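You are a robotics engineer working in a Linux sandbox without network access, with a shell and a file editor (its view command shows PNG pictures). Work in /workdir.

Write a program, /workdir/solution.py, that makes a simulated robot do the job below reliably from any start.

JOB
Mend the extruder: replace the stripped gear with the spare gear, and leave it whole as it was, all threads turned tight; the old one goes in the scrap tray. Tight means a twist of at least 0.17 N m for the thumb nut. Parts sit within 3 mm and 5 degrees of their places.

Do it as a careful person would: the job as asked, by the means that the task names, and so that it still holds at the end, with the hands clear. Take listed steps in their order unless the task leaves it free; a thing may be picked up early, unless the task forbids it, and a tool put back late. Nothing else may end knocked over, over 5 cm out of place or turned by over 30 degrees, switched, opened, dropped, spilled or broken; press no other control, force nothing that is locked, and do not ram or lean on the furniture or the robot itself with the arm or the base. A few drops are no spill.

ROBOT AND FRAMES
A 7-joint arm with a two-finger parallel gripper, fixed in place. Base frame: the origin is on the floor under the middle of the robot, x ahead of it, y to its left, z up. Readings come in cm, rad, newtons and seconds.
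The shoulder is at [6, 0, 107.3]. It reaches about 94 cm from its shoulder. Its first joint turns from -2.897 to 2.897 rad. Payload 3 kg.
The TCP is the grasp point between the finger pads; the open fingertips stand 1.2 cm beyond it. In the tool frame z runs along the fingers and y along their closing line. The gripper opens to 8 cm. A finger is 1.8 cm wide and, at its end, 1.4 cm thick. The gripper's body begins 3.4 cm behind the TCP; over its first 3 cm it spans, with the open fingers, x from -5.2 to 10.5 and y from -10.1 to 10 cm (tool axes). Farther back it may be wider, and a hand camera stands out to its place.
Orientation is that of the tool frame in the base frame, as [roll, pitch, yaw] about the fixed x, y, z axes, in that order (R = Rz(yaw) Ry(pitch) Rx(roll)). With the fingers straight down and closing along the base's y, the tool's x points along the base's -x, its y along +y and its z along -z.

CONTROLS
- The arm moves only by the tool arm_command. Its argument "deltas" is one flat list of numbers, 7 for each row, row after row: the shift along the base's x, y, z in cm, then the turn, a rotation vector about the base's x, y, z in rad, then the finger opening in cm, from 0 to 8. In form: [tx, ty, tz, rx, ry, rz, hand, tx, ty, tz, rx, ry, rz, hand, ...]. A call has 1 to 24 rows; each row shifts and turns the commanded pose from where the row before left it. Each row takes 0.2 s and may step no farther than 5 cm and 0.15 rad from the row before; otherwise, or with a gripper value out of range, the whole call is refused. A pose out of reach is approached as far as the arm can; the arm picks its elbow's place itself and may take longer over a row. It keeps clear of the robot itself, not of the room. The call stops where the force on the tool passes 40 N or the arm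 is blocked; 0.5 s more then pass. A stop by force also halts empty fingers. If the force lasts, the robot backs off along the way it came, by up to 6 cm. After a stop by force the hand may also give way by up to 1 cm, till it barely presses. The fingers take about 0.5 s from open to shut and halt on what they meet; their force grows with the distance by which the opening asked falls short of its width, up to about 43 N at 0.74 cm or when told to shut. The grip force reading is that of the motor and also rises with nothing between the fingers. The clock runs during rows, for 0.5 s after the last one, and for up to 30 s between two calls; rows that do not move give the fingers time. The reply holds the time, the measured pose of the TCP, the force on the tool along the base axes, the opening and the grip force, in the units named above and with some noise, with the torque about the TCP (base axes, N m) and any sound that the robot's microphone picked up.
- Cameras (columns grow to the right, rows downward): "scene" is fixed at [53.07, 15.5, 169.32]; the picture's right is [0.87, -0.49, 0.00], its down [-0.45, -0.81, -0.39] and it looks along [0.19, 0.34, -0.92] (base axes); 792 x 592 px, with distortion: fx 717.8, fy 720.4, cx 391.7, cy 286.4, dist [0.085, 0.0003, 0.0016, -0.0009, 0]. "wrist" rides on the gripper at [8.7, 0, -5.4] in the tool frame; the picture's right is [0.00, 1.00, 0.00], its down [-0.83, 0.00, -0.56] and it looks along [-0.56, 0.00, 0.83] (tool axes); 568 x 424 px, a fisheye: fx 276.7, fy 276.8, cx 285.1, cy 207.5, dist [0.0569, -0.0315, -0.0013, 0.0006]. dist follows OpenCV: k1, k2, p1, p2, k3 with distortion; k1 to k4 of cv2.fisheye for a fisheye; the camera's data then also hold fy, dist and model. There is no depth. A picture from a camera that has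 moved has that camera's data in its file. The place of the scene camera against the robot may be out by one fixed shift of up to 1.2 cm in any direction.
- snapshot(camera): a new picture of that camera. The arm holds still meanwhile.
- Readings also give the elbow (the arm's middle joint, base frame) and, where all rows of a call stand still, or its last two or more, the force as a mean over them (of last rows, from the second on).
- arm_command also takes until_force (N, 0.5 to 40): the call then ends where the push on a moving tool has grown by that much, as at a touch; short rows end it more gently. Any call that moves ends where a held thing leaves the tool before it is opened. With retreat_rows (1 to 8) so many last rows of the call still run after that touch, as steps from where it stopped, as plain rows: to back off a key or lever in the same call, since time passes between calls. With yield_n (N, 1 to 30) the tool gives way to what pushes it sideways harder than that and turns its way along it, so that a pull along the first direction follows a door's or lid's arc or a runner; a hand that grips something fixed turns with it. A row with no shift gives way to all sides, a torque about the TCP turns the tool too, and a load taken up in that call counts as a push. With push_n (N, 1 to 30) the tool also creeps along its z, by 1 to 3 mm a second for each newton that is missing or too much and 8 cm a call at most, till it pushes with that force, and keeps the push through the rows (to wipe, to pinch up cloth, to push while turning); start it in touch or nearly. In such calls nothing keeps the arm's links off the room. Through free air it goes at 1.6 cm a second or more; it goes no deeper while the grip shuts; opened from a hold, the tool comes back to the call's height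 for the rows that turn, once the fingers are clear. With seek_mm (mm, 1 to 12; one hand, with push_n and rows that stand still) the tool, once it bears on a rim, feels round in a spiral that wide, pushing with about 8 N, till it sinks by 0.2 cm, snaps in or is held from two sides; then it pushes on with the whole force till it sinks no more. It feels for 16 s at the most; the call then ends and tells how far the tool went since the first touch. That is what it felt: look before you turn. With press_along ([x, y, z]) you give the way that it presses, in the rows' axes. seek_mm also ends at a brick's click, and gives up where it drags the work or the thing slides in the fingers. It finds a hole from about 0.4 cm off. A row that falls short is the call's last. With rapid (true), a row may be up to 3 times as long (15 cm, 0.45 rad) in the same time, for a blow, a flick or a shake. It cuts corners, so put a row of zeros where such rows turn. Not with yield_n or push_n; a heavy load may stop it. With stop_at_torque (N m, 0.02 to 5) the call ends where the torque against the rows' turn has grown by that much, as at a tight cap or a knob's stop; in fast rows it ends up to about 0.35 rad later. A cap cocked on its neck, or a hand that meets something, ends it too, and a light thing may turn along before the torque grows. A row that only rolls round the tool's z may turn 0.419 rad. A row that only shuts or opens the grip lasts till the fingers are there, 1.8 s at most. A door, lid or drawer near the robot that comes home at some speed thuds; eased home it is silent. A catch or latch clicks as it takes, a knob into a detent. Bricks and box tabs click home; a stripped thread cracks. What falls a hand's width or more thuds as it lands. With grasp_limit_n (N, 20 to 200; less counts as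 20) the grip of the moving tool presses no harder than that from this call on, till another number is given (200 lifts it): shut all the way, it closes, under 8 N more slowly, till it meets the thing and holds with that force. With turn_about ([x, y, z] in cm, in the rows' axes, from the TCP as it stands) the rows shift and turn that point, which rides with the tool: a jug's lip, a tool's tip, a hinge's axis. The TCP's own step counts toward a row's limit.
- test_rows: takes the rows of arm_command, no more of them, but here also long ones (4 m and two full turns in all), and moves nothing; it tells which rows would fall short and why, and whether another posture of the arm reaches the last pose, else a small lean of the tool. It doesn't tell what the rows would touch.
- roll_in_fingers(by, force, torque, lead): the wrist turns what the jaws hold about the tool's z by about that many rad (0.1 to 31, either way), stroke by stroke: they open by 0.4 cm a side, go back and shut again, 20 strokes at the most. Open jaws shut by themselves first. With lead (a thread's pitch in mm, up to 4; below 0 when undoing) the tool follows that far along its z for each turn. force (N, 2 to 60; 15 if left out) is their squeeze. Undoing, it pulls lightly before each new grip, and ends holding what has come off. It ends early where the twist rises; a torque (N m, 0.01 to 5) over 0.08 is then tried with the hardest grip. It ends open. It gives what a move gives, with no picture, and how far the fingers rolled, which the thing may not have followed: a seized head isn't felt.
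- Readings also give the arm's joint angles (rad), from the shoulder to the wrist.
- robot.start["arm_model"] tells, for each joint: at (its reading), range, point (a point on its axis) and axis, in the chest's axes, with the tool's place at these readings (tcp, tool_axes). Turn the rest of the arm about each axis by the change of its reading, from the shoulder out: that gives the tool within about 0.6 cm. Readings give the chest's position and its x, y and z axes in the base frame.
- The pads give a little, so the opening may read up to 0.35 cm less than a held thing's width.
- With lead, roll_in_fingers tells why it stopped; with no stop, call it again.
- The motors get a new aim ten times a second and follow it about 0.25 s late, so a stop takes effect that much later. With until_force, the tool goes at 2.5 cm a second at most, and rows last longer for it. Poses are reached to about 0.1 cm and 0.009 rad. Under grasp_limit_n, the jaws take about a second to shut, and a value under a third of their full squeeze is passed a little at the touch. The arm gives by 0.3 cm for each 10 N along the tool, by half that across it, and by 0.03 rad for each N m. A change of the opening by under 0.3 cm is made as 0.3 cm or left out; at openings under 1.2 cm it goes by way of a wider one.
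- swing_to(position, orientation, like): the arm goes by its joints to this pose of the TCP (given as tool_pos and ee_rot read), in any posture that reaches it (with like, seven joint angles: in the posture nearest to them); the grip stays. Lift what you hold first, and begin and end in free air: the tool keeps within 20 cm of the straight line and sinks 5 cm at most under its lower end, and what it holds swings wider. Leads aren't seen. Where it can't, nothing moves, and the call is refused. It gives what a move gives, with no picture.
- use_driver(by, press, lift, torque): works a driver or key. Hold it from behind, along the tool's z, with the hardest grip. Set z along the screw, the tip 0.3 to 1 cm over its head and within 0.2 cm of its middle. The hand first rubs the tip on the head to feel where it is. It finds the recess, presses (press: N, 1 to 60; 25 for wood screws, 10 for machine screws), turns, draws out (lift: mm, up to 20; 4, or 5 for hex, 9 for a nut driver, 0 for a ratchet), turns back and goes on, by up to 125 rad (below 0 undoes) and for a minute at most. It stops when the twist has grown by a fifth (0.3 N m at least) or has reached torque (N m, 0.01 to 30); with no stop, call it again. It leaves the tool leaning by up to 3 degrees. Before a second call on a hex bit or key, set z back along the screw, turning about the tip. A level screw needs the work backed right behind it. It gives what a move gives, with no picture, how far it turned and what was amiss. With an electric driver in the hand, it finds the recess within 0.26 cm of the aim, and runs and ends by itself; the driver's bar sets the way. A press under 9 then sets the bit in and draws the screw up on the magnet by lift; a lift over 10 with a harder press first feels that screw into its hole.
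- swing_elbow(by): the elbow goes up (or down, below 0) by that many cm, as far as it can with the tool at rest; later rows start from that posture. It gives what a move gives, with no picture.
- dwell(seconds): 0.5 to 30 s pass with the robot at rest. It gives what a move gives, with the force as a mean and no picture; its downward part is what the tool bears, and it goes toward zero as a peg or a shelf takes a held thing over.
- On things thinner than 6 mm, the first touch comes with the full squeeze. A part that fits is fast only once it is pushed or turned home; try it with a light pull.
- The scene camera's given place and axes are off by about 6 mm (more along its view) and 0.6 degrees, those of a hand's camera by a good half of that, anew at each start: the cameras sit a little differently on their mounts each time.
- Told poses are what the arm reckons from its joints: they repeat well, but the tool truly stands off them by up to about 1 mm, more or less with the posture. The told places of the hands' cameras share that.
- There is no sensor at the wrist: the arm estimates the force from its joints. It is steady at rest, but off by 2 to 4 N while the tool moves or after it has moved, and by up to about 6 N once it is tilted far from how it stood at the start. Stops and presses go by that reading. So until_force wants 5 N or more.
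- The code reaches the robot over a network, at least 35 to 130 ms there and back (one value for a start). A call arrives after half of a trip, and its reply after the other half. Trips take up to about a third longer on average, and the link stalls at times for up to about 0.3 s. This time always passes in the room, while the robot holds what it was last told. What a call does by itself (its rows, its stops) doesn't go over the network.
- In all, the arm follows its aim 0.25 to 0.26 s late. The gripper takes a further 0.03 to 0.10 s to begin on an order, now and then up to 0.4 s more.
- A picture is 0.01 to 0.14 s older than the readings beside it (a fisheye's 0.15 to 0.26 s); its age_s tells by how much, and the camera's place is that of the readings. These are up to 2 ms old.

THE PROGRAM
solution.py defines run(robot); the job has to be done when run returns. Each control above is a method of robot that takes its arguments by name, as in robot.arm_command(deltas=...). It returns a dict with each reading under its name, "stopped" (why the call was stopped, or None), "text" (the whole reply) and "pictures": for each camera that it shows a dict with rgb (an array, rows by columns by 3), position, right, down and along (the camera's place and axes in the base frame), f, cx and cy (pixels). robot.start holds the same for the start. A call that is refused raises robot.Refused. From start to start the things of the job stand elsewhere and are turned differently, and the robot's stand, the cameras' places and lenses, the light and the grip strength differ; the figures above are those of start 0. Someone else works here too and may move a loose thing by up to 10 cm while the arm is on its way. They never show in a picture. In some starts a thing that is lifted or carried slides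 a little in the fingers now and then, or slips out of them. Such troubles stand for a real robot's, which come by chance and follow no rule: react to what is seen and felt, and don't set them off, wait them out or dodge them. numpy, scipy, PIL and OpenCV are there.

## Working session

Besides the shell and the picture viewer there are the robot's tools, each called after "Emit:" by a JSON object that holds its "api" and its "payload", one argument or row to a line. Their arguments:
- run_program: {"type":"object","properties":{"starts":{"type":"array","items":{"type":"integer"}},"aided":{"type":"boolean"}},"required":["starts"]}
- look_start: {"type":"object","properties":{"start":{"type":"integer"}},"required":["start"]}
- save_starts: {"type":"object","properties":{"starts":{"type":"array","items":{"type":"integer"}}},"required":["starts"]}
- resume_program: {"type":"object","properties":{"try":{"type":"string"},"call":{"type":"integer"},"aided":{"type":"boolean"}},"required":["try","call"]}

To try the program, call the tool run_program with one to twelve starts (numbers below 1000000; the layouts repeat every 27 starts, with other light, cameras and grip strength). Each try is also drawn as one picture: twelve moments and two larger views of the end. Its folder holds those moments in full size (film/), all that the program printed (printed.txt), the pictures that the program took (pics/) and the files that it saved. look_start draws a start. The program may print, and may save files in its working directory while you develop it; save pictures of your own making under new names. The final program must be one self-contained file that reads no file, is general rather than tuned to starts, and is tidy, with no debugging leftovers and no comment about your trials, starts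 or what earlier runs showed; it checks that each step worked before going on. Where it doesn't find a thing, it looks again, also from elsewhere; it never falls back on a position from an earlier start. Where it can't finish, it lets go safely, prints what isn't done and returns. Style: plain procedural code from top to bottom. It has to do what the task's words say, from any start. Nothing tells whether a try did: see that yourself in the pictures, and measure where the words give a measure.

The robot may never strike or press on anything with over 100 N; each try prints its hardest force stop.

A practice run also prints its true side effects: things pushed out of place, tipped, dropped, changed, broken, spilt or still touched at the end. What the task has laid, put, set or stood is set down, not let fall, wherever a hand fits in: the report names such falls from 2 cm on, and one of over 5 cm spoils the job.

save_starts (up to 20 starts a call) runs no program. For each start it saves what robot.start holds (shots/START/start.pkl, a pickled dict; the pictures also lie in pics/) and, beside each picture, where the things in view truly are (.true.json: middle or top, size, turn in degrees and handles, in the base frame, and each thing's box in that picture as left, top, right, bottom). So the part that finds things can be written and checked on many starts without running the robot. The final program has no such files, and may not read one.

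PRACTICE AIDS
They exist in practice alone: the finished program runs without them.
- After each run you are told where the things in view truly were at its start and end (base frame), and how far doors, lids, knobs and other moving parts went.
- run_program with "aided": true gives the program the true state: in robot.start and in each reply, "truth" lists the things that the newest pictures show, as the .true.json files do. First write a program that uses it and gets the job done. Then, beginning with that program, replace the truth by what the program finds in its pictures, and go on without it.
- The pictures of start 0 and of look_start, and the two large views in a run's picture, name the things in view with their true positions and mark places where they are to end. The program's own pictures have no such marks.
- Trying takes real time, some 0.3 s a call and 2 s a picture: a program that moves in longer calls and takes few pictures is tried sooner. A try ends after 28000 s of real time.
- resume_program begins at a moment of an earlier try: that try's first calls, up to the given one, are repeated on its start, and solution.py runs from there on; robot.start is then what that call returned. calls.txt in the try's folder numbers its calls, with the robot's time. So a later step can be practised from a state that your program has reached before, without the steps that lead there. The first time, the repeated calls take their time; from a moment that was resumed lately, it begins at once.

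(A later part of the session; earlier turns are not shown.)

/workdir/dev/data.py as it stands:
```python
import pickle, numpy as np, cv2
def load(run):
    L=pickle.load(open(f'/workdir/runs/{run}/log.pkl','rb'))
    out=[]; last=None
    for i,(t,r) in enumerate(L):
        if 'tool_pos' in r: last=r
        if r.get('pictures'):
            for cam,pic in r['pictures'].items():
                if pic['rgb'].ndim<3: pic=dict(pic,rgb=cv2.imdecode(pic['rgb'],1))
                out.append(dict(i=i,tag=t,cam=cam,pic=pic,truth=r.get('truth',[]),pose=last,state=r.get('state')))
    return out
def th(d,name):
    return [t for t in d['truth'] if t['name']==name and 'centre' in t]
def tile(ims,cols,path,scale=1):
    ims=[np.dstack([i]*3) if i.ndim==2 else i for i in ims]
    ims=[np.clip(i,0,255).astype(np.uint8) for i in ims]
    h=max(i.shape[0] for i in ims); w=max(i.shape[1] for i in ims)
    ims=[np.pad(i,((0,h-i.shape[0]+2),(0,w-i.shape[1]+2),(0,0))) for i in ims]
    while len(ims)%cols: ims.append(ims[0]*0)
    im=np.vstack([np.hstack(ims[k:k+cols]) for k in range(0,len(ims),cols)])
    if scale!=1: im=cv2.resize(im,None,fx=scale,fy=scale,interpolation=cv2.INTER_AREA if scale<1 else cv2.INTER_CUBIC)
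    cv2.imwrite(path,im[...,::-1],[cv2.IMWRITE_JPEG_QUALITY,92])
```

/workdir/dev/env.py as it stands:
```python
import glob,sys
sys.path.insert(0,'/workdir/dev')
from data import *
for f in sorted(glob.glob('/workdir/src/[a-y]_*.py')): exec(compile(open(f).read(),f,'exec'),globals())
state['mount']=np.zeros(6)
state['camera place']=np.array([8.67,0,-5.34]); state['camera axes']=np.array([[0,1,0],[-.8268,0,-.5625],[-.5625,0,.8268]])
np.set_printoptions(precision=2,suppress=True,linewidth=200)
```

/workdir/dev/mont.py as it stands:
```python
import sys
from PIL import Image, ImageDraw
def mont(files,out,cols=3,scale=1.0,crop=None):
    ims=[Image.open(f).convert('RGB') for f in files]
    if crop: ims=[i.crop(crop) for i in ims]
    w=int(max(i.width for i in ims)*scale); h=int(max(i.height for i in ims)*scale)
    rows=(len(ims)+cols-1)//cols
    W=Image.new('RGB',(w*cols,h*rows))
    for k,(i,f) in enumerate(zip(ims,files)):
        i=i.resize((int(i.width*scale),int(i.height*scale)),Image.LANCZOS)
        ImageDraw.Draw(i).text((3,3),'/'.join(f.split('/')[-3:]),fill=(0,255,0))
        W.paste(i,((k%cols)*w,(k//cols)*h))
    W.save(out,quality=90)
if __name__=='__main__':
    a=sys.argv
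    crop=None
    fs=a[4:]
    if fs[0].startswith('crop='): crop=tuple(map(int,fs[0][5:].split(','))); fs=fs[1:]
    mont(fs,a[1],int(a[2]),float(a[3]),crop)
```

```bash
cd /workdir && cat src/f_finding.py src/g_handling.py src/z_run.py
```

```text
# ---------------------------------------------------------------- finding things

def survey(bearing):
    """Five pictures of the bench round a bearing."""
    rise()
    views = []
    for side, radius, lean in ((0.36, 62, -0.35), (0, 48, -0.2), (-0.36, 62, -0.35), (-0.13, 68, -0.4), (0.13, 68, -0.4)):
        move(polar(radius, bearing + side, 106), bearing + side, lean, rest=3)
        views.append(look())
    return views


def calibrate(stand):
    """Look at the stand from five sides, and find its pose together with the error of the camera's mount."""
    bearing, shape, views = bearing_of(stand), shape_of("stand"), []
    for turn, lean, z, back in ((0, -0.2, 96, 1), (-1.25, 0, 92, 1), (0, 0, 92, 0), (1.25, 0, 92, 1), (1.25, -0.2, 96, 2)):
        move(polar(min(radius_of(stand) - back, 77 + 15 * lean), bearing, z), bearing + turn, lean, rest=3)
        views.append(look())
    both_ways = [fit_pose(views[1:4], "stand", stand + (0, 0, 0, turn), (8, 5))[0] for turn in (0, np.pi)]
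    values = [*best_pose(views, "stand", both_ways, 5), 0, 0, 0, 0, 0, 0]
    for blurs in ((8, 5, 5, 3.5, 3.5, 2, 2), (3.5, 2, 2, 1.2, 1.2)):
        values, shares = fit(views, shape, lambda view, values: seen_from(view, frame(values[:4]), values[4:]),
                             values, [1, 1, 0, 0.1, 0.3, 0.3, 0.6, 0.006, 0.006, 0.006], blurs)
    if shares.min() < 0.4:
        return []
    state["at"]["stand"], state["mount"] = values[:4], values[4:]
    return views


def get_to_know_bench():
    """Find the stand, calibrate the hand camera on it, and map what is round it."""
    scene = make_view(state["robot"].start["pictures"]["scene"])
    bearings = [bearing_of(pose) for pose, _ in spot([scene], *PATCHES["stand"], SHOULDER, 100)[:1]]
    bearings += [0.8, 0.1, 1.5, -0.6, -1.3]
    for _ in range(8):
        bearing = bearings.pop(0) if bearings else 0.4
        unfold(bearing)
        views = survey(bearing)
        for stand, score in spot(views, *PATCHES["stand"], polar(68, bearing, TABLE), 35)[:1]:
            if score > 0.25 and abs(wrap(bearing_of(stand) - bearing)) > 0.2:
                bearings.insert(0, bearing_of(stand))
            elif score > 0.25:
                close_views = calibrate(stand)
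                if close_views:
                    map_bench(views + close_views, stand)
                if state["edge"]:
                    for name in ("spare gear", "tray"):
                        pick_out(views, name)
                    return
                bearings.insert(0, bearing_of(stand) + 0.05)
    raise Trouble("the extruder was not found")


def is_another(name, pose):
    """Whether a place is that of some other thing."""
    return any(other != name and np.linalg.norm(pose[:2] - place[:2]) < (4.0 if other == "stand" else 1.2)
               for other, place in state["at"].items())


def pick_out(views, name, tried=()):
    """Take the likeliest place of a thing in a survey for its place, until a close look tells."""
    best = 0.2
    for pose, score in spot(views, *PATCHES[name], state["grid"].mean((0, 1)), 45):
        score -= 0.3 * sum(np.linalg.norm(pose[:2] - place[:2]) < 2 for place in tried)
        on_table = pose[:2] @ state["edge"][0] > state["edge"][1] - 2.5
        if score > best and on_table and radius_of(pose) < 92 and not is_another(name, pose):
            best, state["at"][name] = score, pose
    return name in state["at"]


def held_pose(view):
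    """Where the held part ought to be when a view is taken."""
    heading = view["hand"][3]
    return np.array([*(view["hand"][:3] - grip_offset(state["held"], heading, state["lean"])), heading - state["hold"]])


def shows_colour(view, name, pose):
    covered = covered_by(view, name, frame(pose)) & (view["usable"] > 0)
    return covered.sum() > 40 and likeness(view, PATCHES[name][0])[covered].mean() > 0.15


def sight(view, name):
    """Note where a close view shows a thing, at or near its last place. Returns whether it does."""
    if state["held"]:
        hidden = ndimage.binary_dilation(covered_by(view, state["held"], frame(held_pose(view))), iterations=6)
        view = dict(view, usable=view["usable"] * ~hidden)
    last = state["at"][name]
    period, step = TURNS.get(name, (1, 1))
    for rough in [last] + [pose for pose, _ in spot([view], *PATCHES[name], last, 12)]:
        pose = fit_pose([view], name, rough, (6, 4, 3.5))[0]
        if rough is not last or step < 0.1:
            pose = best_pose([view], name, [pose + (0, 0, 0, turn) for turn in np.arange(0, period, step)], 1.5)
        pose, share = fit_pose([view], name, pose, (2, 2, 1.2, 1.2))
        if share > 0.33 and shows_colour(view, name, pose) and not is_another(name, pose):
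            note(name, pose)
            return True
    return False


def find(name):
    """See a thing from straight above; where it is not at its last place, survey the bench for it."""
    tried = []
    for aside in (0.0, 0.15, -0.3, 0.3, -0.15, None):
        if name in state["at"]:
            last = state["at"][name]
            travel(polar(np.clip(radius_of(last) - 3, 40, 76), bearing_of(last), CARRY), bearing_of(last), 0.0, None)
            if sight(look(), name):
                return
            tried.append(state["at"].pop(name))
        if aside is not None:
            centre = state["grid"].mean((0, 1))
            views = survey(bearing_of(centre) + aside)
            map_bench(views, centre)
            pick_out(views, name, tried)
    raise Trouble(f"the {name} was not found")


# ---------------------------------------------------------------- handling the parts

STROKE = 3.0                   # of the wrist, in turning a nut
THREAD = 0.6                   # how far a nut rises till it is free
LEAD = 0.1 / (2 * np.pi)       # of the nuts' thread, for each rad


def over_seat(name, hold):
    """Bring the hand over a part's seat, as the hand camera shows that from there. Returns its view."""
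    seen = False
    for _ in range(6):
        place = np.array([*seat_of(name)[:2], CARRY])
        heading = bearing_of(place) + hold if "nut" in name else seat_heading(name, hold)
        if seen and np.linalg.norm(place - state["tcp"]) < 0.6:
            settle(place, heading, 0.0)
            return seen
        travel(place, heading, 0.0, None if state["held"] else GRIPS[name][2])
        view = look()
        seen = sight(view, "stand") and view
        if not seen:
            find("stand")
    raise Mishap("the extruder does not stay in its place")


def grasp(name, place, force=25):
    """From over a part, go down round it and shut the fingers."""
    heading, lean = state["heading"], state["lean"]
    if feel_to(place[2]):
        raise Mishap(f"the fingers met something on their way to the {name}")
    settle(place, heading, lean)
    set_grip(0, force)
    if abs(state["reading"]["grip_width"] - GRIPS[name][1]) > 0.2:
        raise Mishap(f"the fingers did not get hold of the {name}")


def let_go(name):
    state["held"] = None
    set_grip(GRIPS[name][2])


def nut_stroke(name, angle, turn=0.38, **options):
    """Turn the gripped nut along its thread. Returns why that was stopped, if it was."""
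    begin = state["heading"]
    stopped = follow(line(state["aim"] + angle * LEAD * UP, begin + angle, turn=turn), **options)
    state["raised"][name] = np.clip(state["raised"][name] + LEAD * wrap(state["heading"] - begin), 0, THREAD)
    return stopped


def regrip_nut(name, heading, force):
    opening = GRIPS[name][2] - 0.2
    place = seat_of(name) + (GRIPS[name][0] + state["raised"][name]) * UP
    back = line(place, heading, 0.0, opening, turn=0.38, rest=2)
    stopped = follow(line(opening=opening) + back + [(*back[-1][:3], 0)], grasp_limit_n=force)
    if stopped or abs(state["reading"]["grip_width"] - GRIPS[name][1]) > 0.2:
        raise Mishap(f"the fingers lost the {name}")


def undo_nut(name):
    """Turn the gripped nut, stroke by stroke, until it follows a light pull."""
    first = state["heading"]
    for _ in range(30):
        if nut_stroke(name, STROKE):
            raise Mishap(f"the {name} jammed")
        threaded, before = state["aim"], state["tcp"][2]
        if state["raised"][name] > THREAD - 0.15:
            move(threaded + 0.14 * UP, rest=2)
            if state["tcp"][2] - before > 0.085 and not feel_to(threaded[2] + 0.5, 5, 0.1):
                return
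            move(threaded)
        regrip_nut(name, first, 30)
    raise Trouble(f"the {name} does not come off")


def do_up_nut(name):
    """Run the gripped nut down its stud, and turn it until it has twice stood a twist well over that asked."""
    first, firm, state["raised"][name] = state["heading"], 0, THREAD
    move(state["aim"] - 0.08 * UP)
    for _ in range(36):
        if firm == 0:
            stopped = nut_stroke(name, -STROKE, stop_at_torque=0.25)
        else:
            stopped = nut_stroke(name, -0.8, 0.05, stop_at_torque=0.33)
        if stopped and "torque" not in stopped:
            raise Mishap(f"the {name} jammed")
        firm = firm + 1 if stopped else 0
        if firm == 3:
            return
        regrip_nut(name, first, 200 if firm else 30)
    raise Trouble(f"the {name} does not come tight")


def take_off(name):
    hold = -STROKE / 2 if "nut" in name else holds_of(name)[0]
    if name == "cover":
        hold = wrap(seat_heading("spacer", 0) - state["at"]["stand"][3])
    over_seat(name, hold)
    grasp(name, seat_of(name) + (GRIPS[name][0] + state["raised"].setdefault(name, 0)) * UP, 30)
    if "nut" in name:
        undo_nut(name)
    state["hold"] = state["heading"] - state["at"]["stand"][3] - state["fitted"].pop(name)
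    state["held"] = name
    if feel_to(CARRY, 12):
        raise Mishap(f"the {name} sticks on its way up")


def pick_up(name):
    find(name)
    for _ in range(5):
        plan = plan_grip(name)
        if plan is None:
            raise Trouble(f"the hand cannot get at the {name}")
        place, heading, lean = plan
        if np.linalg.norm(place + 6 * UP - state["tcp"]) < 0.5 and abs(wrap(heading - state["heading"])) < 0.1:
            settle(place + 6 * UP, heading, lean)
            grasp(name, place)
            state.update(held=name, hold=heading - state["at"].pop(name)[3])
            state["gripped"] = shift_in_hand(look())
            return
        travel(place + 6 * UP, heading, lean, GRIPS[name][2])
        if not sight(look(), name):
            break
    raise Mishap(f"the {name} is not where it was")


def shift_in_hand(view):
    """How far the held part is from where it ought to be: along the heading, upward and turned; and how well it fits."""
    pose, ahead = held_pose(view), unit(view["hand"][3])
    values, shares = fit([view], SHAPES[state["held"]],
                         lambda view, shift: seen_from(view, frame(pose + (*(shift[0] * ahead), *shift[1:]))),
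                         [0, 0, 0], [0.3, 0.3, 0.05 * (state["held"] in TURNS)], (4, 3.5, 2, 2, 1.2, 1.2))
    return np.array([*values, shares[0]])


def park(name):
    """Set the held part down on bare table."""
    lean = state["lean"] if abs(state["lean"]) > 0.1 else 0.0
    place, heading = plan_parking(name, state["hold"], lean)
    travel(place + 6 * UP, heading, lean, None)
    if not feel_to(place[2] + 0.8):
        feel_to(place[2] - 0.6, 5, 0.2)
    if state["tcp"][2] > place[2] + 0.7:
        raise Mishap("something lies where the part was to be set down")
    let_go(name)
    note(name, [*(place - grip_offset(name, heading, lean)), heading - state["hold"]])
    move(state["aim"] + 6 * UP, step=2.0, rest=3)
    if not sight(look(), name):
        find(name)


def scrap(name):
    """Lay the held gear in the tray."""
    find("tray")
    place, heading, lean = plan_scrapping()
    travel(place + 6 * UP, heading, lean, None)
    tray = state["at"]["tray"]
    if not sight(look(), "tray") or np.linalg.norm(state["at"]["tray"][:2] - tray[:2]) > 0.5:
        raise Mishap("the tray has moved")
    if not feel_to(place[2] + 0.5):
        feel_to(place[2] - 0.3, 5, 0.2)
    if state["tcp"][2] > place[2] + 0.9:
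        raise Mishap("the hand does not get down to the tray")
    let_go(name)
    rise()


def thread_on(name):
    """From over its seat, feel the held part down its axle or stud, and its teeth into mesh."""
    heading, nut = state["heading"], "nut" in name
    home = seat_of(name) + (GRIPS[name][0] + THREAD * nut) * UP
    tip = TABLE + (11.0 if nut or name == "cover" else 9.8) + GRIPS[name][0]
    misses = [(0, 0), (0.08, 0), (-0.08, 0), (0, 0.08), (0, -0.08), (0.16, 0), (-0.16, 0)]
    turns = [0, 1, -1, 2, -2, 3, -3]
    pitch = 2 * np.pi / (28 if name == "spare gear" else 32)
    feel_to(tip + 0.4)
    while misses and turns:
        settle(np.array([*(home[:2] + turned(misses[0], heading)), state["aim"][2]]), heading + turns[0] * pitch / 7, 0.0)
        feel_to(home[2] - 0.35, 6, 0.25)
        short = state["tcp"][2] - home[2]
        if short < 0.2:
            return turns[0] * pitch / 7
        (turns if "gear" in name and short < 1.3 else misses).pop(0)
        move(np.array([*state["aim"][:2], state["aim"][2] + 0.35]))
    return None


def put_on(name):
    """Put the held part in its place on the extruder."""
    turn = None
    if abs(state["lean"]) < 0.1:
        view = over_seat(name, STROKE / 2 if "nut" in name else state["hold"])
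        state["carried"] = shift_in_hand(view)
        turn = thread_on(name)
    if turn is None:
        feel_to(CARRY, 12)
        park(name)
        raise Mishap(f"the {name} has to be gripped anew")
    state["fitted"][name], state["held"] = turn, None
    if "nut" in name:
        do_up_nut(name)
    let_go(name)
    rise()


def recover():
    """After a mishap, see what the hand still holds and get it clear."""
    name = state["held"]
    if name and state["reading"]["grip_width"] < GRIPS[name][1] - 0.6:
        state["held"] = None
        state["at"][name] = np.array([*state["tcp"][:2], TABLE, state["heading"] - state["hold"]])
    if not state["held"] and state["opening"] == 0:
        set_grip(min(state["reading"]["grip_width"] + 1.2, 8))
    feel_to(max(CARRY, state["aim"][2]), 15)


def bring(name, deliver):
    """Take a part from wherever it is and deliver it, beginning again after any mishap."""
    for _ in range(6):
        try:
            if name in state["fitted"]:
                take_off(name)
            elif state["held"] != name:
                pick_up(name)
            return deliver(name)
        except Mishap as mishap:
            print(f"Trying again: {mishap}.")
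            recover()
    raise Trouble(f"the {name} could not be brought to its place")


def drag_stand(goal):
    """Slide the whole extruder over the table by its cover."""
    over_seat("cover", wrap(seat_heading("spacer", 0) - state["at"]["stand"][3]))
    grasp("cover", seat_of("cover") + GRIPS["cover"][0] * UP, 30)
    move(state["aim"] + (*(goal[:2] - state["at"]["stand"][:2]), 0), step=0.3, rest=2)
    let_go("cover")
    state["at"]["stand"][:2] = goal[:2]
    find("stand")


# ---------------------------------------------------------------- the job

def begin(robot):
    state.clear()
    state.update(robot=robot, mount=np.zeros(6), opening=8.0, held=None, edge=None, at={}, raised={})
    state["fitted"] = {name: 0.0 for name in SEATS if name != "spare gear"}
    take_reading(robot.start)
    aim_from_reading()
    camera = robot.start["pictures"]["wrist"]
    state["camera place"] = (np.array(camera["position"]) - state["tcp"]) @ state["tcp axes"]
    state["camera axes"] = np.array([camera["right"], camera["down"], camera["along"]]) @ state["tcp axes"]


def mend():
    get_to_know_bench()
    for name in ("tray", "spare gear"):
        find(name)
    home = state["at"]["stand"].copy()
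    too_far = max(radius_of(seat_of(name)) for name in ("first nut", "second nut")) - 79.0
    working_place = polar(radius_of(home) - too_far, bearing_of(home), TABLE) if too_far > 0.5 else home[:3]
    state["at"]["stand"][:3] = working_place
    plan = plan_grip("spare gear")
    state["at"]["stand"][:3] = home[:3]
    if plan is None or plan[2]:
        bring("spare gear", park)
    if too_far > 0.5:
        drag_stand(working_place)
    in_the_way = ["first nut", "second nut", "cover", "spacer", "bearing", "drive gear"]
    for name in in_the_way:
        bring(name, park)
    bring("stripped gear", scrap)
    for name in ["spare gear", *reversed(in_the_way)]:
        bring(name, put_on)
    if too_far > 0.5:
        drag_stand(home)
    move(polar(55, bearing_of(home), 104), bearing_of(home), 0.0)


def run(robot):
    begin(robot)
    try:
        mend()
        print("The extruder is mended.")
    except (Trouble, Mishap) as trouble:
        print(f"The job is not done: {trouble}.")
```

```bash
cd /workdir; cat dev/wrap.py; cat dev/h.py; cat dev/calls.py; ls runs | tail -40
```

```text
# ======== dev wrapper
import pickle as _pk, time as _time, traceback as _tb, sys as _sys, copy as _copy
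LOG = []; _out = []
NM = {'first nut': 'thumb nut', 'second nut': 'thumb nut', 'cover': 'gear cover', 'spacer': 'axle spacer', 'bearing': 'thrust bearing', 'tray': 'scrap tray', 'stand': 'extruder stand'}
def _stack():
    f = _sys._getframe(2); names = []
    while f:
        n = f.f_code.co_name
        if n in globals() and not n.startswith('_') and n not in ('run', 'mend', 'follow', 'bring'): names.append(n + (':' + f.f_locals['name'] if isinstance(f.f_locals.get('name'), str) and n in ('take_off', 'pick_up', 'park', 'scrap', 'put_on', 'find') else ''))
        f = f.f_back
    return '/'.join(names[::-1])
def _say(*a):
    _out.append('%d %.0fs ' % (len(LOG) - 1, state['reading']['time_s']) + ' '.join(str(x) for x in a))
def _snap_state():
    return _copy.deepcopy({k: v for k, v in state.items() if k not in ('robot', 'reading', 'grid', 'heights')})
class Proxy:
    def __init__(s, robot):
        s._r = robot; s.start = robot.start; s.Refused = robot.Refused; LOG.append(('start', robot.start)); s.truth = robot.start.get('truth', [])
    def __getattr__(s, name):
        f = getattr(s._r, name)
        def call(**kw):
            r = f(**kw)
            q = dict(r); q['call'] = (name, kw); q.pop('text', None)
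            if name == 'snapshot':
                q['state'] = _snap_state()
                q['pictures'] = {c: dict(p, rgb=cv2.imencode('.png', p['rgb'])[1]) for c, p in r['pictures'].items()}
            for k in ('chest position', 'chest axes'): q.pop(k, None)
            LOG.append((_stack(), q))
            if r.get('truth'): s.truth = r['truth']
            odd = {k: v for k, v in r.items() if k not in _KNOWN and not k.startswith('stopped in')}
            if odd or (r.get('stopped') and 'as was asked' not in r['stopped'] and 'amount asked' not in r['stopped']): _say('!!', LOG[-1][0], r.get('stopped'), odd)
            return r
        return call
_KNOWN = ['stopped', 'text', 'time_s', 'tool_pos', 'ee_rot', 'ft_force', 'torque', 'grip_width', 'finger_force', 'joint angles', 'elbow', "joints allow a turn about the tool's z of", 'chest position', 'chest axes', 'truth', 'pictures', 'mean force', 'stops so far', 'taken']
def truth(name, near=None):
    T = [t for t in state['robot'].truth if t['name'] == NM.get(name, name) and 'centre' in t]
    if not T: return None
    t = min(T, key=lambda t: 0 if near is None else np.linalg.norm(np.array(t['centre'][:2]) - near[:2]))
    return np.array([*t['centre'][:2], t['foot_top_z'][0], np.radians(t['yaw']), t.get('tilt', 0)])
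def _spy(fn, after):
    f = globals()[fn]
    def _w(*a, **k):
        r = f(*a, **k); after(r, *a, **k); return r
    globals()[fn] = _w
_last = {}
def _a_fit(r, views, name, guess, blurs, *a): _last['share'] = r[1]
def _a_sight(r, view, name):
    p = state['at'][name]; t = truth(name, p)
    e = '' if t is None else 'err %s yaw %.1f tilt %s' % (turned(p[:2] - t[:2], -view['hand'][3]).round(2), np.degrees(wrap(p[3] - t[3], TURNS.get(name, (1e-9,))[0])), t[4])
    _say('sight', name, 'OK' if r else 'FAILED', 'z %.0f share %.2f' % (view['hand'][2], _last['share']), p.round(2), e)
def _a_hand(r, view):
    p = held_pose(view); t = truth(state['held'], p)
    e = '' if t is None else 'true %s dz %.2f yaw %.1f tilt %s' % (turned(t[:2] - p[:2], -view['hand'][3]).round(2), t[2] - p[2], np.degrees(wrap(t[3] - p[3], TURNS.get(state['held'], (1e-9,))[0])), t[4])
    _say('inhand', state['held'], np.round(r, 2), e)
_spy('fit_pose', _a_fit); _spy('sight', _a_sight); _spy('shift_in_hand', _a_hand)
_spy('calibrate', lambda r, s: _say('calib', len(r), (state['mount'] * [1, 1, 1, 1e3, 1e3, 1e3]).round(2)))
_spy('feel_to', lambda r, z, *a: r and _say('touch', _stack(), 'goal %.2f' % z, state['tcp'], state['reading']['ft_force']))
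_spy('plan_parking', lambda r, *a: _say('parking', a[0], r[0].round(1), '%.2f' % r[1]))
for _n in ('take_off', 'pick_up', 'park', 'scrap', 'put_on', 'undo_nut', 'do_up_nut', 'thread_on'):
    _spy(_n, lambda r, name, _n=_n: _say('done', _n, name, r if r is not None else '', state['tcp']))
_print = print
def print(*a):
    _say('>>', *a); _print(*a)
_run = run
def run(robot):
    np.set_printoptions(precision=2, suppress=True, linewidth=200)
    t0 = _time.time()
    try:
        _run(Proxy(robot))
    finally:
        _pk.dump(LOG, open('log.pkl', 'wb')); open('trace.txt', 'w').write('\n'.join(_out) + '\n')
        _print('real %.0f cpu %.0f sim %.0f calls %d' % (_time.time() - t0, _time.process_time(), state['reading']['time_s'], len(LOG)))
exec(open('env.py').read())
import time
NM={'thumb nut':'first nut','gear cover':'cover','axle spacer':'spacer','thrust bearing':'bearing','drive gear':'drive gear','stripped gear':'stripped gear','spare gear':'spare gear','scrap tray':'tray','extruder stand':'stand'}
def overlay(v,shape,M,k=2,m=10):
    rel=seen_from(v,M); px=lens(v,corners_of(shape,rel)); lo=np.clip(px.min(0)-m,0,(560,416)).astype(int); w=(*lo,*np.clip(px.max(0)+m,lo+8,(568,424)).astype(int))
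    c,_=paint(v,shape,rel,w,k)
    im=cv2.resize((255*(v['rgb'][w[1]:w[3],w[0]:w[2]]/255.)**.7).astype(np.uint8),None,fx=k,fy=k,interpolation=cv2.INTER_CUBIC)
    e=(c!=np.roll(c,1,0))|(c!=np.roll(c,1,1)); im[e]=im[e]//2+np.uint8([0,127,127]); return im
def tpose(t): return np.array([*t['centre'][:2],t['foot_top_z'][0],np.radians(t['yaw'])])
def restore(d):
    state.update(d['state']); v=make_view(d['pic'],d['pose']['grip_width']); v['hand']=np.array([*state['tcp'],heading_of(state['tcp axes'])]); return v
import sys,pickle,numpy as np
np.set_printoptions(precision=2,suppress=True,linewidth=220)
run,a,b=sys.argv[1],int(sys.argv[2]),int(sys.argv[3]); names=sys.argv[4:]
L=pickle.load(open(f'/workdir/runs/{run}/log.pkl','rb'))
last=None
for i in range(a,min(b+1,len(L))):
    t,r=L[i]
    c=r.get('call',('',{})); kw=dict(c[1]); d=np.array(kw.pop('deltas',[0]*7)).reshape(-1,7)
    s=f"{i} {r.get('time_s',0):.1f} {t.split('/')[-1]:10s} n{len(d)} d{d[:,:3].sum(0)} r{d[:,5].sum():.2f} o{d[-1,6]:.1f} "
    if 'tool_pos' in r: s+=f"p{np.array(r['tool_pos'])} yaw{r['ee_rot'][2]:.2f} F{np.array(r['ft_force'])} Tz{r['torque'][2]:.2f} g{r['grip_width']} {(r.get('stopped') or '')[:34]} {r.get('heard','')}"
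    for n in names:
        for q in r.get('truth',[]):
            if n in q['name'] and 'centre' in q: s+=f" | {q['name'][:6]} {q['centre']} y{q['yaw']} t{q.get('tilt')}"
    print(s)
010_start16
010_start17
010_start23
010_start25
011_start1
011_start2
011_start3
011_start4
011_start5
011_start6
011_start7
011_start8
011_start9
012_start1
012_start17
012_start7
013_start13
013_start14
013_start17
013_start18
013_start2
013_start20
013_start23
013_start25
013_start27
013_start4
013_start5
013_start9
014_start55
014_start57
014_start60
014_start61
014_start62
014_start64
014_start65
014_start66
014_start69
014_start70
014_start73
014_start76
```

View /workdir/start0/pics/000_scene.png

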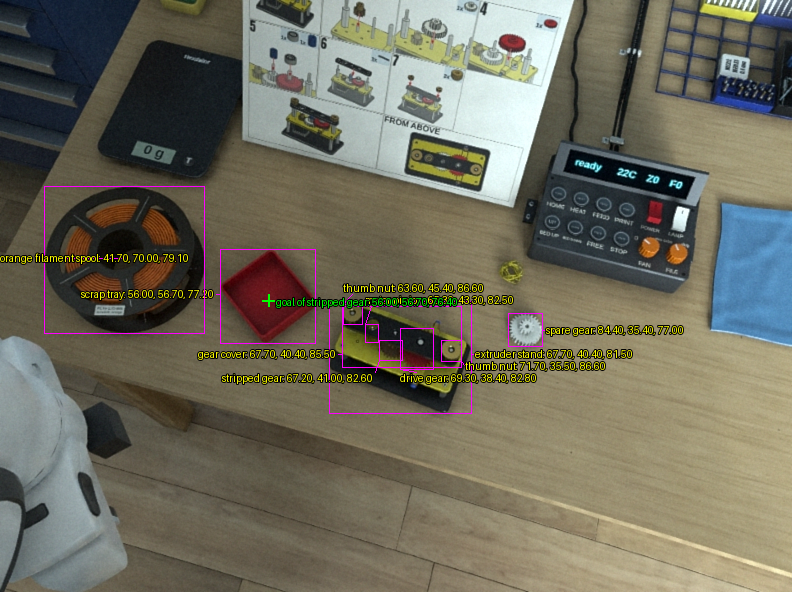

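```bash
cd /workdir && for s in 2 4 17 18 23 25 27; do echo "== $s"; grep -E ">>|!!" runs/013_start$s/trace.txt | cut -c1-200 | head -12; tail -n 3 runs/013_start$s/printed.txt | cut -c1-200; done
```

```text
== 2
Refused: it found no way there; nothing moved
== 4
242 505s !! scrap:stripped gear/travel/feel_to stopped in row 12: the held thing left the tool; the commanded pose is now the measured one {}
242 508s >> Trying again: the stripped gear slipped from the fingers.
314 610s >> The job is not done: the stripped gear was not found.
Trying again: the stripped gear slipped from the fingers.
The job is not done: the stripped gear was not found.
real 1073 cpu 51 sim 610 calls 315
== 17
34 64s !! pick_up:spare gear/travel/move None {'out of reach, approached as far as the arm can': 'row 6 (row 6: the arm is stretched; short by 0.6 cm and 0.14 rad)'}
34 66s >> Trying again: the arm was stopped: out of reach, approached as far as the arm can.
40 71s !! pick_up:spare gear/travel/move None {'out of reach, approached as far as the arm can': 'row 7 (row 7: the arm is stretched; short by 0.4 cm and 0.07 rad)'}
40 74s >> Trying again: the arm was stopped: out of reach, approached as far as the arm can.
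46 80s !! pick_up:spare gear/travel/move None {'out of reach, approached as far as the arm can': 'row 9 (row 9: the arm is stretched; short by 0.4 cm and 0.07 rad)'}
46 82s >> Trying again: the arm was stopped: out of reach, approached as far as the arm can.
52 88s !! pick_up:spare gear/travel/move None {'out of reach, approached as far as the arm can': 'row 7 (row 7: the arm is stretched; short by 0.3 cm and 0.07 rad)'}
52 91s >> Trying again: the arm was stopped: out of reach, approached as far as the arm can.
58 96s !! pick_up:spare gear/travel/move None {'out of reach, approached as far as the arm can': 'row 6 (row 6: the arm is stretched; short by 0.6 cm and 0.14 rad)'}
58 99s >> Trying again: the arm was stopped: out of reach, approached as far as the arm can.
64 104s !! pick_up:spare gear/travel/move None {'out of reach, approached as far as the arm can': 'row 8 (row 8: the arm is stretched; short by 0.6 cm and 0.14 rad)'}
64 106s >> Trying again: the arm was stopped: out of reach, approached as far as the arm can.
Trying again: the arm was stopped: out of reach, approached as far as the arm can.
The job is not done: the spare gear could not be brought to its place.
real 191 cpu 25 sim 107 calls 66
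== 18
173 367s !! take_off:cover/feel_to stopped in row 8: the held thing left the tool; the commanded pose is now the measured one {}
173 369s >> Trying again: the cover slipped from the fingers.
217 429s >> The job is not done: the hand cannot get at the cover.
Trying again: the cover slipped from the fingers.
The job is not done: the hand cannot get at the cover.
real 934 cpu 44 sim 429 calls 218
== 23
338 650s >> Trying again: the spare gear has to be gripped anew.
378 721s >> Trying again: the spare gear has to be gripped anew.
418 793s >> Trying again: the spare gear has to be gripped anew.
446 846s >> Trying again: the spare gear has to be gripped anew.
474 899s >> Trying again: the spare gear has to be gripped anew.
502 951s >> Trying again: the spare gear has to be gripped anew.
503 955s >> The job is not done: the spare gear could not be brought to its place.
Trying again: the spare gear has to be gripped anew.
The job is not done: the spare gear could not be brought to its place.
real 1435 cpu 60 sim 955 calls 504
== 25
209 451s !! park:bearing/travel/move stopped in row 9: the held thing left the tool; the commanded pose is now the measured one {'heard': 'thud'}
209 455s >> Trying again: the bearing slipped from the fingers.
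215 460s >> The job is not done: the hand cannot get at the bearing.
Trying again: the bearing slipped from the fingers.
The job is not done: the hand cannot get at the bearing.
real 985 cpu 43 sim 460 calls 216
== 27
33 65s >> The job is not done: the hand cannot get at the spare gear.
The job is not done: the hand cannot get at the spare gear.
real 137 cpu 25 sim 65 calls 34
```

```bash
cd /workdir && cat runs/014_start66/trace.txt | cut -c1-200 | head -30; python3 dev/calls.py 014_start61 112 134 stand | cut -c1-230
```

```text
22 34s calib 0 [0. 0. 0. 0. 0. 0.]
44 89s calib 0 [0. 0. 0. 0. 0. 0.]
66 142s calib 0 [0. 0. 0. 0. 0. 0.]
88 194s calib 0 [0. 0. 0. 0. 0. 0.]
110 249s calib 0 [0. 0. 0. 0. 0. 0.]
132 302s calib 0 [0. 0. 0. 0. 0. 0.]
154 355s calib 0 [0. 0. 0. 0. 0. 0.]
176 410s calib 0 [0. 0. 0. 0. 0. 0.]
112 236.7 regrip_nut n12 d[ 0.    0.   -0.01] r-3.00 o0.0 p[58.19 38.18 87.57] yaw2.27 F[-2.1 -0.2  0.6] Tz-0.10 g2.31   | extrud [52.6, 41.1, 81.5] y-28.0 t0
113 238.8 nut_stroke n8 d[0.   0.   0.05] r3.00 o0.0 p[58.31 38.08 87.62] yaw-1.01 F[ 2.7 -2.5 -0.3] Tz-0.13 g2.31   | extrud [52.6, 41.1, 81.5] y-27.0 t0
114 243.0 regrip_nut n12 d[0. 0. 0.] r-3.00 o0.0 p[58.15 38.16 87.61] yaw2.27 F[-1.6 -1.   0.4] Tz-0.02 g2.27   | extrud [52.6, 41.1, 81.5] y-28.0 t0
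115 245.3 nut_stroke n8 d[0.   0.   0.05] r3.00 o0.0 p[58.36 38.03 87.65] yaw-1.01 F[ 2.7 -3.3 -1. ] Tz-0.07 g2.27   | extrud [52.6, 41.1, 81.5] y-28.0 t0
116 249.3 regrip_nut n12 d[0. 0. 0.] r-3.00 o0.0 p[58.19 38.1  87.66] yaw2.27 F[-3.4 -1.1 -0.1] Tz-0.12 g2.27   | extrud [52.6, 41.0, 81.5] y-28.0 t0
117 251.5 nut_stroke n8 d[0.   0.   0.05] r3.00 o0.0 p[58.39 38.04 87.68] yaw-1.01 F[ 4.5 -3.5 -0.7] Tz-0.10 g2.27   | extrud [52.6, 41.1, 81.5] y-27.0 t0
118 255.3 regrip_nut n12 d[0. 0. 0.] r-3.00 o0.0 p[58.19 38.18 87.75] yaw2.27 F[-0.1  0.1  0.3] Tz-0.05 g2.31   | extrud [52.6, 41.0, 81.5] y-28.0 t0
119 257.5 nut_stroke n8 d[0.   0.   0.05] r3.00 o0.0 p[58.45 37.99 87.82] yaw-1.00 F[ 3.2 -1.4 -0.1] Tz-0.13 g2.31   | extrud [52.7, 41.1, 81.5] y-27.0 t0
120 261.8 regrip_nut n12 d[ 0.    0.   -0.01] r-3.00 o0.0 p[58.22 38.12 87.84] yaw2.28 F[1.7 0.  1.1] Tz-0.03 g2.31   | extrud [52.7, 41.0, 81.5] y-28.0 t0
121 264.0 nut_stroke n8 d[0.   0.   0.05] r3.00 o0.0 p[58.49 37.93 87.88] yaw-1.01 F[ 6.4 -4.4  0.3] Tz0.03 g2.31   | extrud [52.7, 41.1, 81.5] y-27.0 t0
122 268.0 regrip_nut n12 d[0. 0. 0.] r-3.00 o0.0 p[58.17 38.17 87.86] yaw2.27 F[-1.7 -0.3  0.1] Tz-0.04 g2.31   | extrud [52.7, 41.0, 81.5] y-28.0 t0
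123 270.1 nut_stroke n8 d[0.   0.   0.05] r3.00 o0.0 p[58.55 37.91 87.92] yaw-1.01 F[ 6.6 -5.2  0.1] Tz-0.09 g2.31   | extrud [52.7, 41.1, 81.5] y-27.0 t0
124 274.7 regrip_nut n12 d[0. 0. 0.] r-3.00 o0.0 p[58.18 38.14 87.87] yaw2.27 F[0.4 0.5 1. ] Tz-0.06 g2.27   | extrud [52.7, 40.9, 81.5] y-28.0 t0
125 276.8 nut_stroke n8 d[0.   0.   0.05] r3.00 o0.0 p[58.51 37.88 87.96] yaw-1.01 F[ 6.9 -4.   0.6] Tz0.08 g2.27   | extrud [52.7, 41.1, 81.5] y-27.0 t0
126 278.0 move       n3 d[0.   0.   0.14] r0.00 o0.0 p[58.45 37.88 88.03] yaw-1.01 F[ 5.2 -4.1 -1.7] Tz-0.13 g2.27   | extrud [52.7, 41.1, 81.5] y-27.0 t0
127 278.8 move       n1 d[ 0.    0.   -0.14] r0.00 o0.0 p[58.46 37.87 88.  ] yaw-1.01 F[ 6.2 -4.9  0. ] Tz-0.14 g2.27   | extrud [52.7, 41.0, 81.5] y-27.0 t0
128 283.1 regrip_nut n12 d[0. 0. 0.] r-3.00 o0.0 p[58.17 38.19 87.93] yaw2.27 F[-1.9  0.1  0.9] Tz-0.06 g2.27   | extrud [52.7, 41.0, 81.5] y-28.0 t0
129 285.3 nut_stroke n8 d[0.   0.   0.05] r3.00 o0.0 p[58.5  37.88 88.02] yaw-1.01 F[ 5.7 -2.7 -0.5] Tz-0.10 g2.27   | extrud [52.7, 41.0, 81.5] y-27.0 t0
130 286.5 move       n3 d[0.   0.   0.14] r0.00 o0.0 p[58.43 37.91 88.12] yaw-1.01 F[ 5.3 -3.8 -2.1] Tz-0.10 g2.27   | extrud [52.6, 41.1, 81.5] y-27.0 t0
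131 287.9 feel_to    n4 d[0.   0.   0.36] r0.00 o0.0 p[58.31 37.96 88.25] yaw-1.01 F[ 2.6 -2.1 -4.8] Tz-0.13 g2.27   | extrud [52.6, 41.1, 81.6] y-27.0 t1
132 289.6 feel_to    n6 d[0.   0.   2.52] r0.00 o0.0 p[58.13 38.18 90.93] yaw-1.01 F[ -4.1   0.2 -11.7] Tz-0.11 g2.27   | extrud [53.4, 40.5, 83.1] y-26.0 t12
133 293.9 drop       n6 d[14.57 -7.71  0.  ] r-0.70 o3.6 p[72.77 30.45 90.98] yaw-1.72 F[-2.1 -0.2  0.5] Tz-0.04 g3.6   | extrud [61.1, 35.3, 82.3] y-28.0 t12
134 296.5 drop       n1 d[0 0 0] r0.00 o0.0 p[72.74 30.44 90.96] yaw-1.71 F[-2.2 -0.1  1. ] Tz-0.02 g3.6   | extrud [61.1, 35.3, 82.3] y-28.0 t12
```

```bash
cd /workdir && ls runs/013_start4 runs/014_start66 | head -30; cat dev/env.py; cat dev/t7.py; cat dev/bench.py; cat dev/mkb.py
```

```text
runs/013_start4:
calls.txt
film
film.png
log.pkl
pics
printed.txt
solution.py
trace.txt

runs/014_start66:
calls.txt
film
film.png
log.pkl
pics
printed.txt
solution.py
trace.txt
import glob,sys
sys.path.insert(0,'/workdir/dev')
from data import *
for f in sorted(glob.glob('/workdir/src/[a-y]_*.py')): exec(compile(open(f).read(),f,'exec'),globals())
state['mount']=np.zeros(6)
state['camera place']=np.array([8.67,0,-5.34]); state['camera axes']=np.array([[0,1,0],[-.8268,0,-.5625],[-.5625,0,.8268]])
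np.set_printoptions(precision=2,suppress=True,linewidth=200)
exec(open('h.py').read())
for run in sys.argv[1:]:
    D=load(run)
    state.update(held=None,edge=None,at={},raised={},heading=0.7,lean=0,mount=np.zeros(6)); state['fitted']={p:0 for p in SEATS if p!='spare gear'}
    V=[make_view(d['pic'],8) for d in D if 'calib' in d['tag']][:5]
    T=[tpose(t) for d in D for t in d['truth'] if t['name']=='extruder stand' and 'centre' in t][0]
    g=T+(.6,-.5,0,.04); shape=shape_of('stand'); t0=time.time()
    g=fit_pose(V[1:4],'stand',g,(8,5))[0]
    for bl in [(8,5,5,3.5,3.5,2,2,2,1.2,1.2),(8,5,5,5,3.5,3.5,3.5,2,2,2,2,2,1.2,1.2,1.2,1.2)]:
        values,shares=fit(V,shape,lambda view, values: seen_from(view, frame(values[:4]), values[4:]),[*g,0,0,0,0,0,0],[1, 1, 0, 0.1, 0.3, 0.3, 0.6, 0.006, 0.006, 0.006],bl)
        print(run,len(V),(values[:4]-T).round(2),(values[4:]*[1,1,1,1e3,1e3,1e3]).round(2),shares.round(2),'%.0f'%(time.time()-t0))
exec(open('h.py').read())
cv2.setNumThreads(1)
import collections
B=pickle.load(open('/tmp/bench.pkl','rb'))
def get(b):
    d=dict(b,pic=dict(b['pic'],rgb=cv2.imdecode(b['pic']['rgb'],1))); import copy; d['state']=copy.deepcopy(b['state']); return restore(d)
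def note(name,pose): state['at'][name]=np.array(pose)
def bench(names,every=1,verbose=False):
    R=collections.defaultdict(list); fp=fit_pose; sh=[0]
    def spy(*a):
        r=fp(*a); sh[0]=r[1]; return r
    globals()['fit_pose']=spy
    for b in [b for b in B if any(n in b['name'] for n in names)][::every]:
        v=get(b); t=tpose(b['true']); n=b['name']
        if np.linalg.norm(state['at'][n][:2]-t[:2])>3 or t[2]>76.1: continue
        t0=time.process_time(); ok=sight(v,n); p=state['at'][n]
        row=[ok,sh[0],np.linalg.norm(p[:2]-t[:2]),abs(np.degrees(wrap(p[3]-t[3],TURNS.get(n,(1e-9,))[0]))),time.process_time()-t0]
        R[n.split()[-1] if 'nut' in n else n,v['hand'][2]>88].append(row)
        if verbose and (not ok or row[2]>.3): print(b['run'],b['i'],n,np.array(row))
    globals()['fit_pose']=fp
    for k,r in sorted(R.items()):
        r=np.array(r); print(k,'n',len(r),'ok',int(r[:,0].sum()),'share',np.percentile(r[:,1],[0,10,50]),'err',np.percentile(r[:,2],[50,90,100]),'yaw>3:',(r[:,3]>3).sum(),'t %.1f'%r[:,4].mean())
if __name__=='__main__' and len(sys.argv)>1: bench(sys.argv[1].split(','),int(sys.argv[2]),True)
exec(open('h.py').read())
import re
RN={v:k for k,v in NM.items()}; RN['second nut']='thumb nut'
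B=[]
for run in sys.argv[1:]:
    tr=open(f'/workdir/runs/{run}/trace.txt').read()
    S={int(m[1]):m[2] for m in re.finditer(r'^(\d+) \d+s sight (.*?) (OK|FAILED)',tr,re.M)}
    H={int(m[1]) for m in re.finditer(r'^(\d+) \d+s inhand',tr,re.M)}
    L=pickle.load(open(f'/workdir/runs/{run}/log.pkl','rb')); last=None
    for i,(t,r) in enumerate(L):
        if 'tool_pos' in r: last=r
        if i in S and r.get('pictures'):
            n=S[i]; T=[q for q in r['truth'] if q['name']==RN[n] and 'centre' in q]
            if not T or n not in r['state']['at']: continue
            q=min(T,key=lambda q:np.linalg.norm(q['centre'][:2]-r['state']['at'][n][:2]))
            B.append(dict(run=run,i=i,name=n,pic=r['pictures']['wrist'],state=r['state'],pose={'grip_width':last['grip_width']},true=q))
pickle.dump(B,open('/tmp/bench.pkl','wb')); print(len(B))
```

```bash
cd /workdir/dev && cat data.py; python3 t7.py 014_start66; python3 mont.py /tmp/m.png 3 0.8 $(ls ../runs/014_start66/pics/*wrist.png | sed -n 7,12p)
```

```text
import pickle, numpy as np, cv2
def load(run):
    L=pickle.load(open(f'/workdir/runs/{run}/log.pkl','rb'))
    out=[]; last=None
    for i,(t,r) in enumerate(L):
        if 'tool_pos' in r: last=r
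        if r.get('pictures'):
            for cam,pic in r['pictures'].items():
                if pic['rgb'].ndim<3: pic=dict(pic,rgb=cv2.imdecode(pic['rgb'],1))
                out.append(dict(i=i,tag=t,cam=cam,pic=pic,truth=r.get('truth',[]),pose=last,state=r.get('state')))
    return out
def th(d,name):
    return [t for t in d['truth'] if t['name']==name and 'centre' in t]
def tile(ims,cols,path,scale=1):
    ims=[np.dstack([i]*3) if i.ndim==2 else i for i in ims]
    ims=[np.clip(i,0,255).astype(np.uint8) for i in ims]
    h=max(i.shape[0] for i in ims); w=max(i.shape[1] for i in ims)
    ims=[np.pad(i,((0,h-i.shape[0]+2),(0,w-i.shape[1]+2),(0,0))) for i in ims]
    while len(ims)%cols: ims.append(ims[0]*0)
    im=np.vstack([np.hstack(ims[k:k+cols]) for k in range(0,len(ims),cols)])
    if scale!=1: im=cv2.resize(im,None,fx=scale,fy=scale,interpolation=cv2.INTER_AREA if scale<1 else cv2.INTER_CUBIC)
    cv2.imwrite(path,im[...,::-1],[cv2.IMWRITE_JPEG_QUALITY,92])
014_start66 5 [ 0.03 -0.03  0.   -0.  ] [-0.25 -0.05 -0.73  3.94 -9.85 -1.71] [0.76 0.73 0.69 0.77 0.78] 20
014_start66 5 [ 0.03 -0.03  0.   -0.  ] [-0.25 -0.05 -0.73  3.9  -9.85 -1.38] [0.76 0.73 0.69 0.77 0.78] 46
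```

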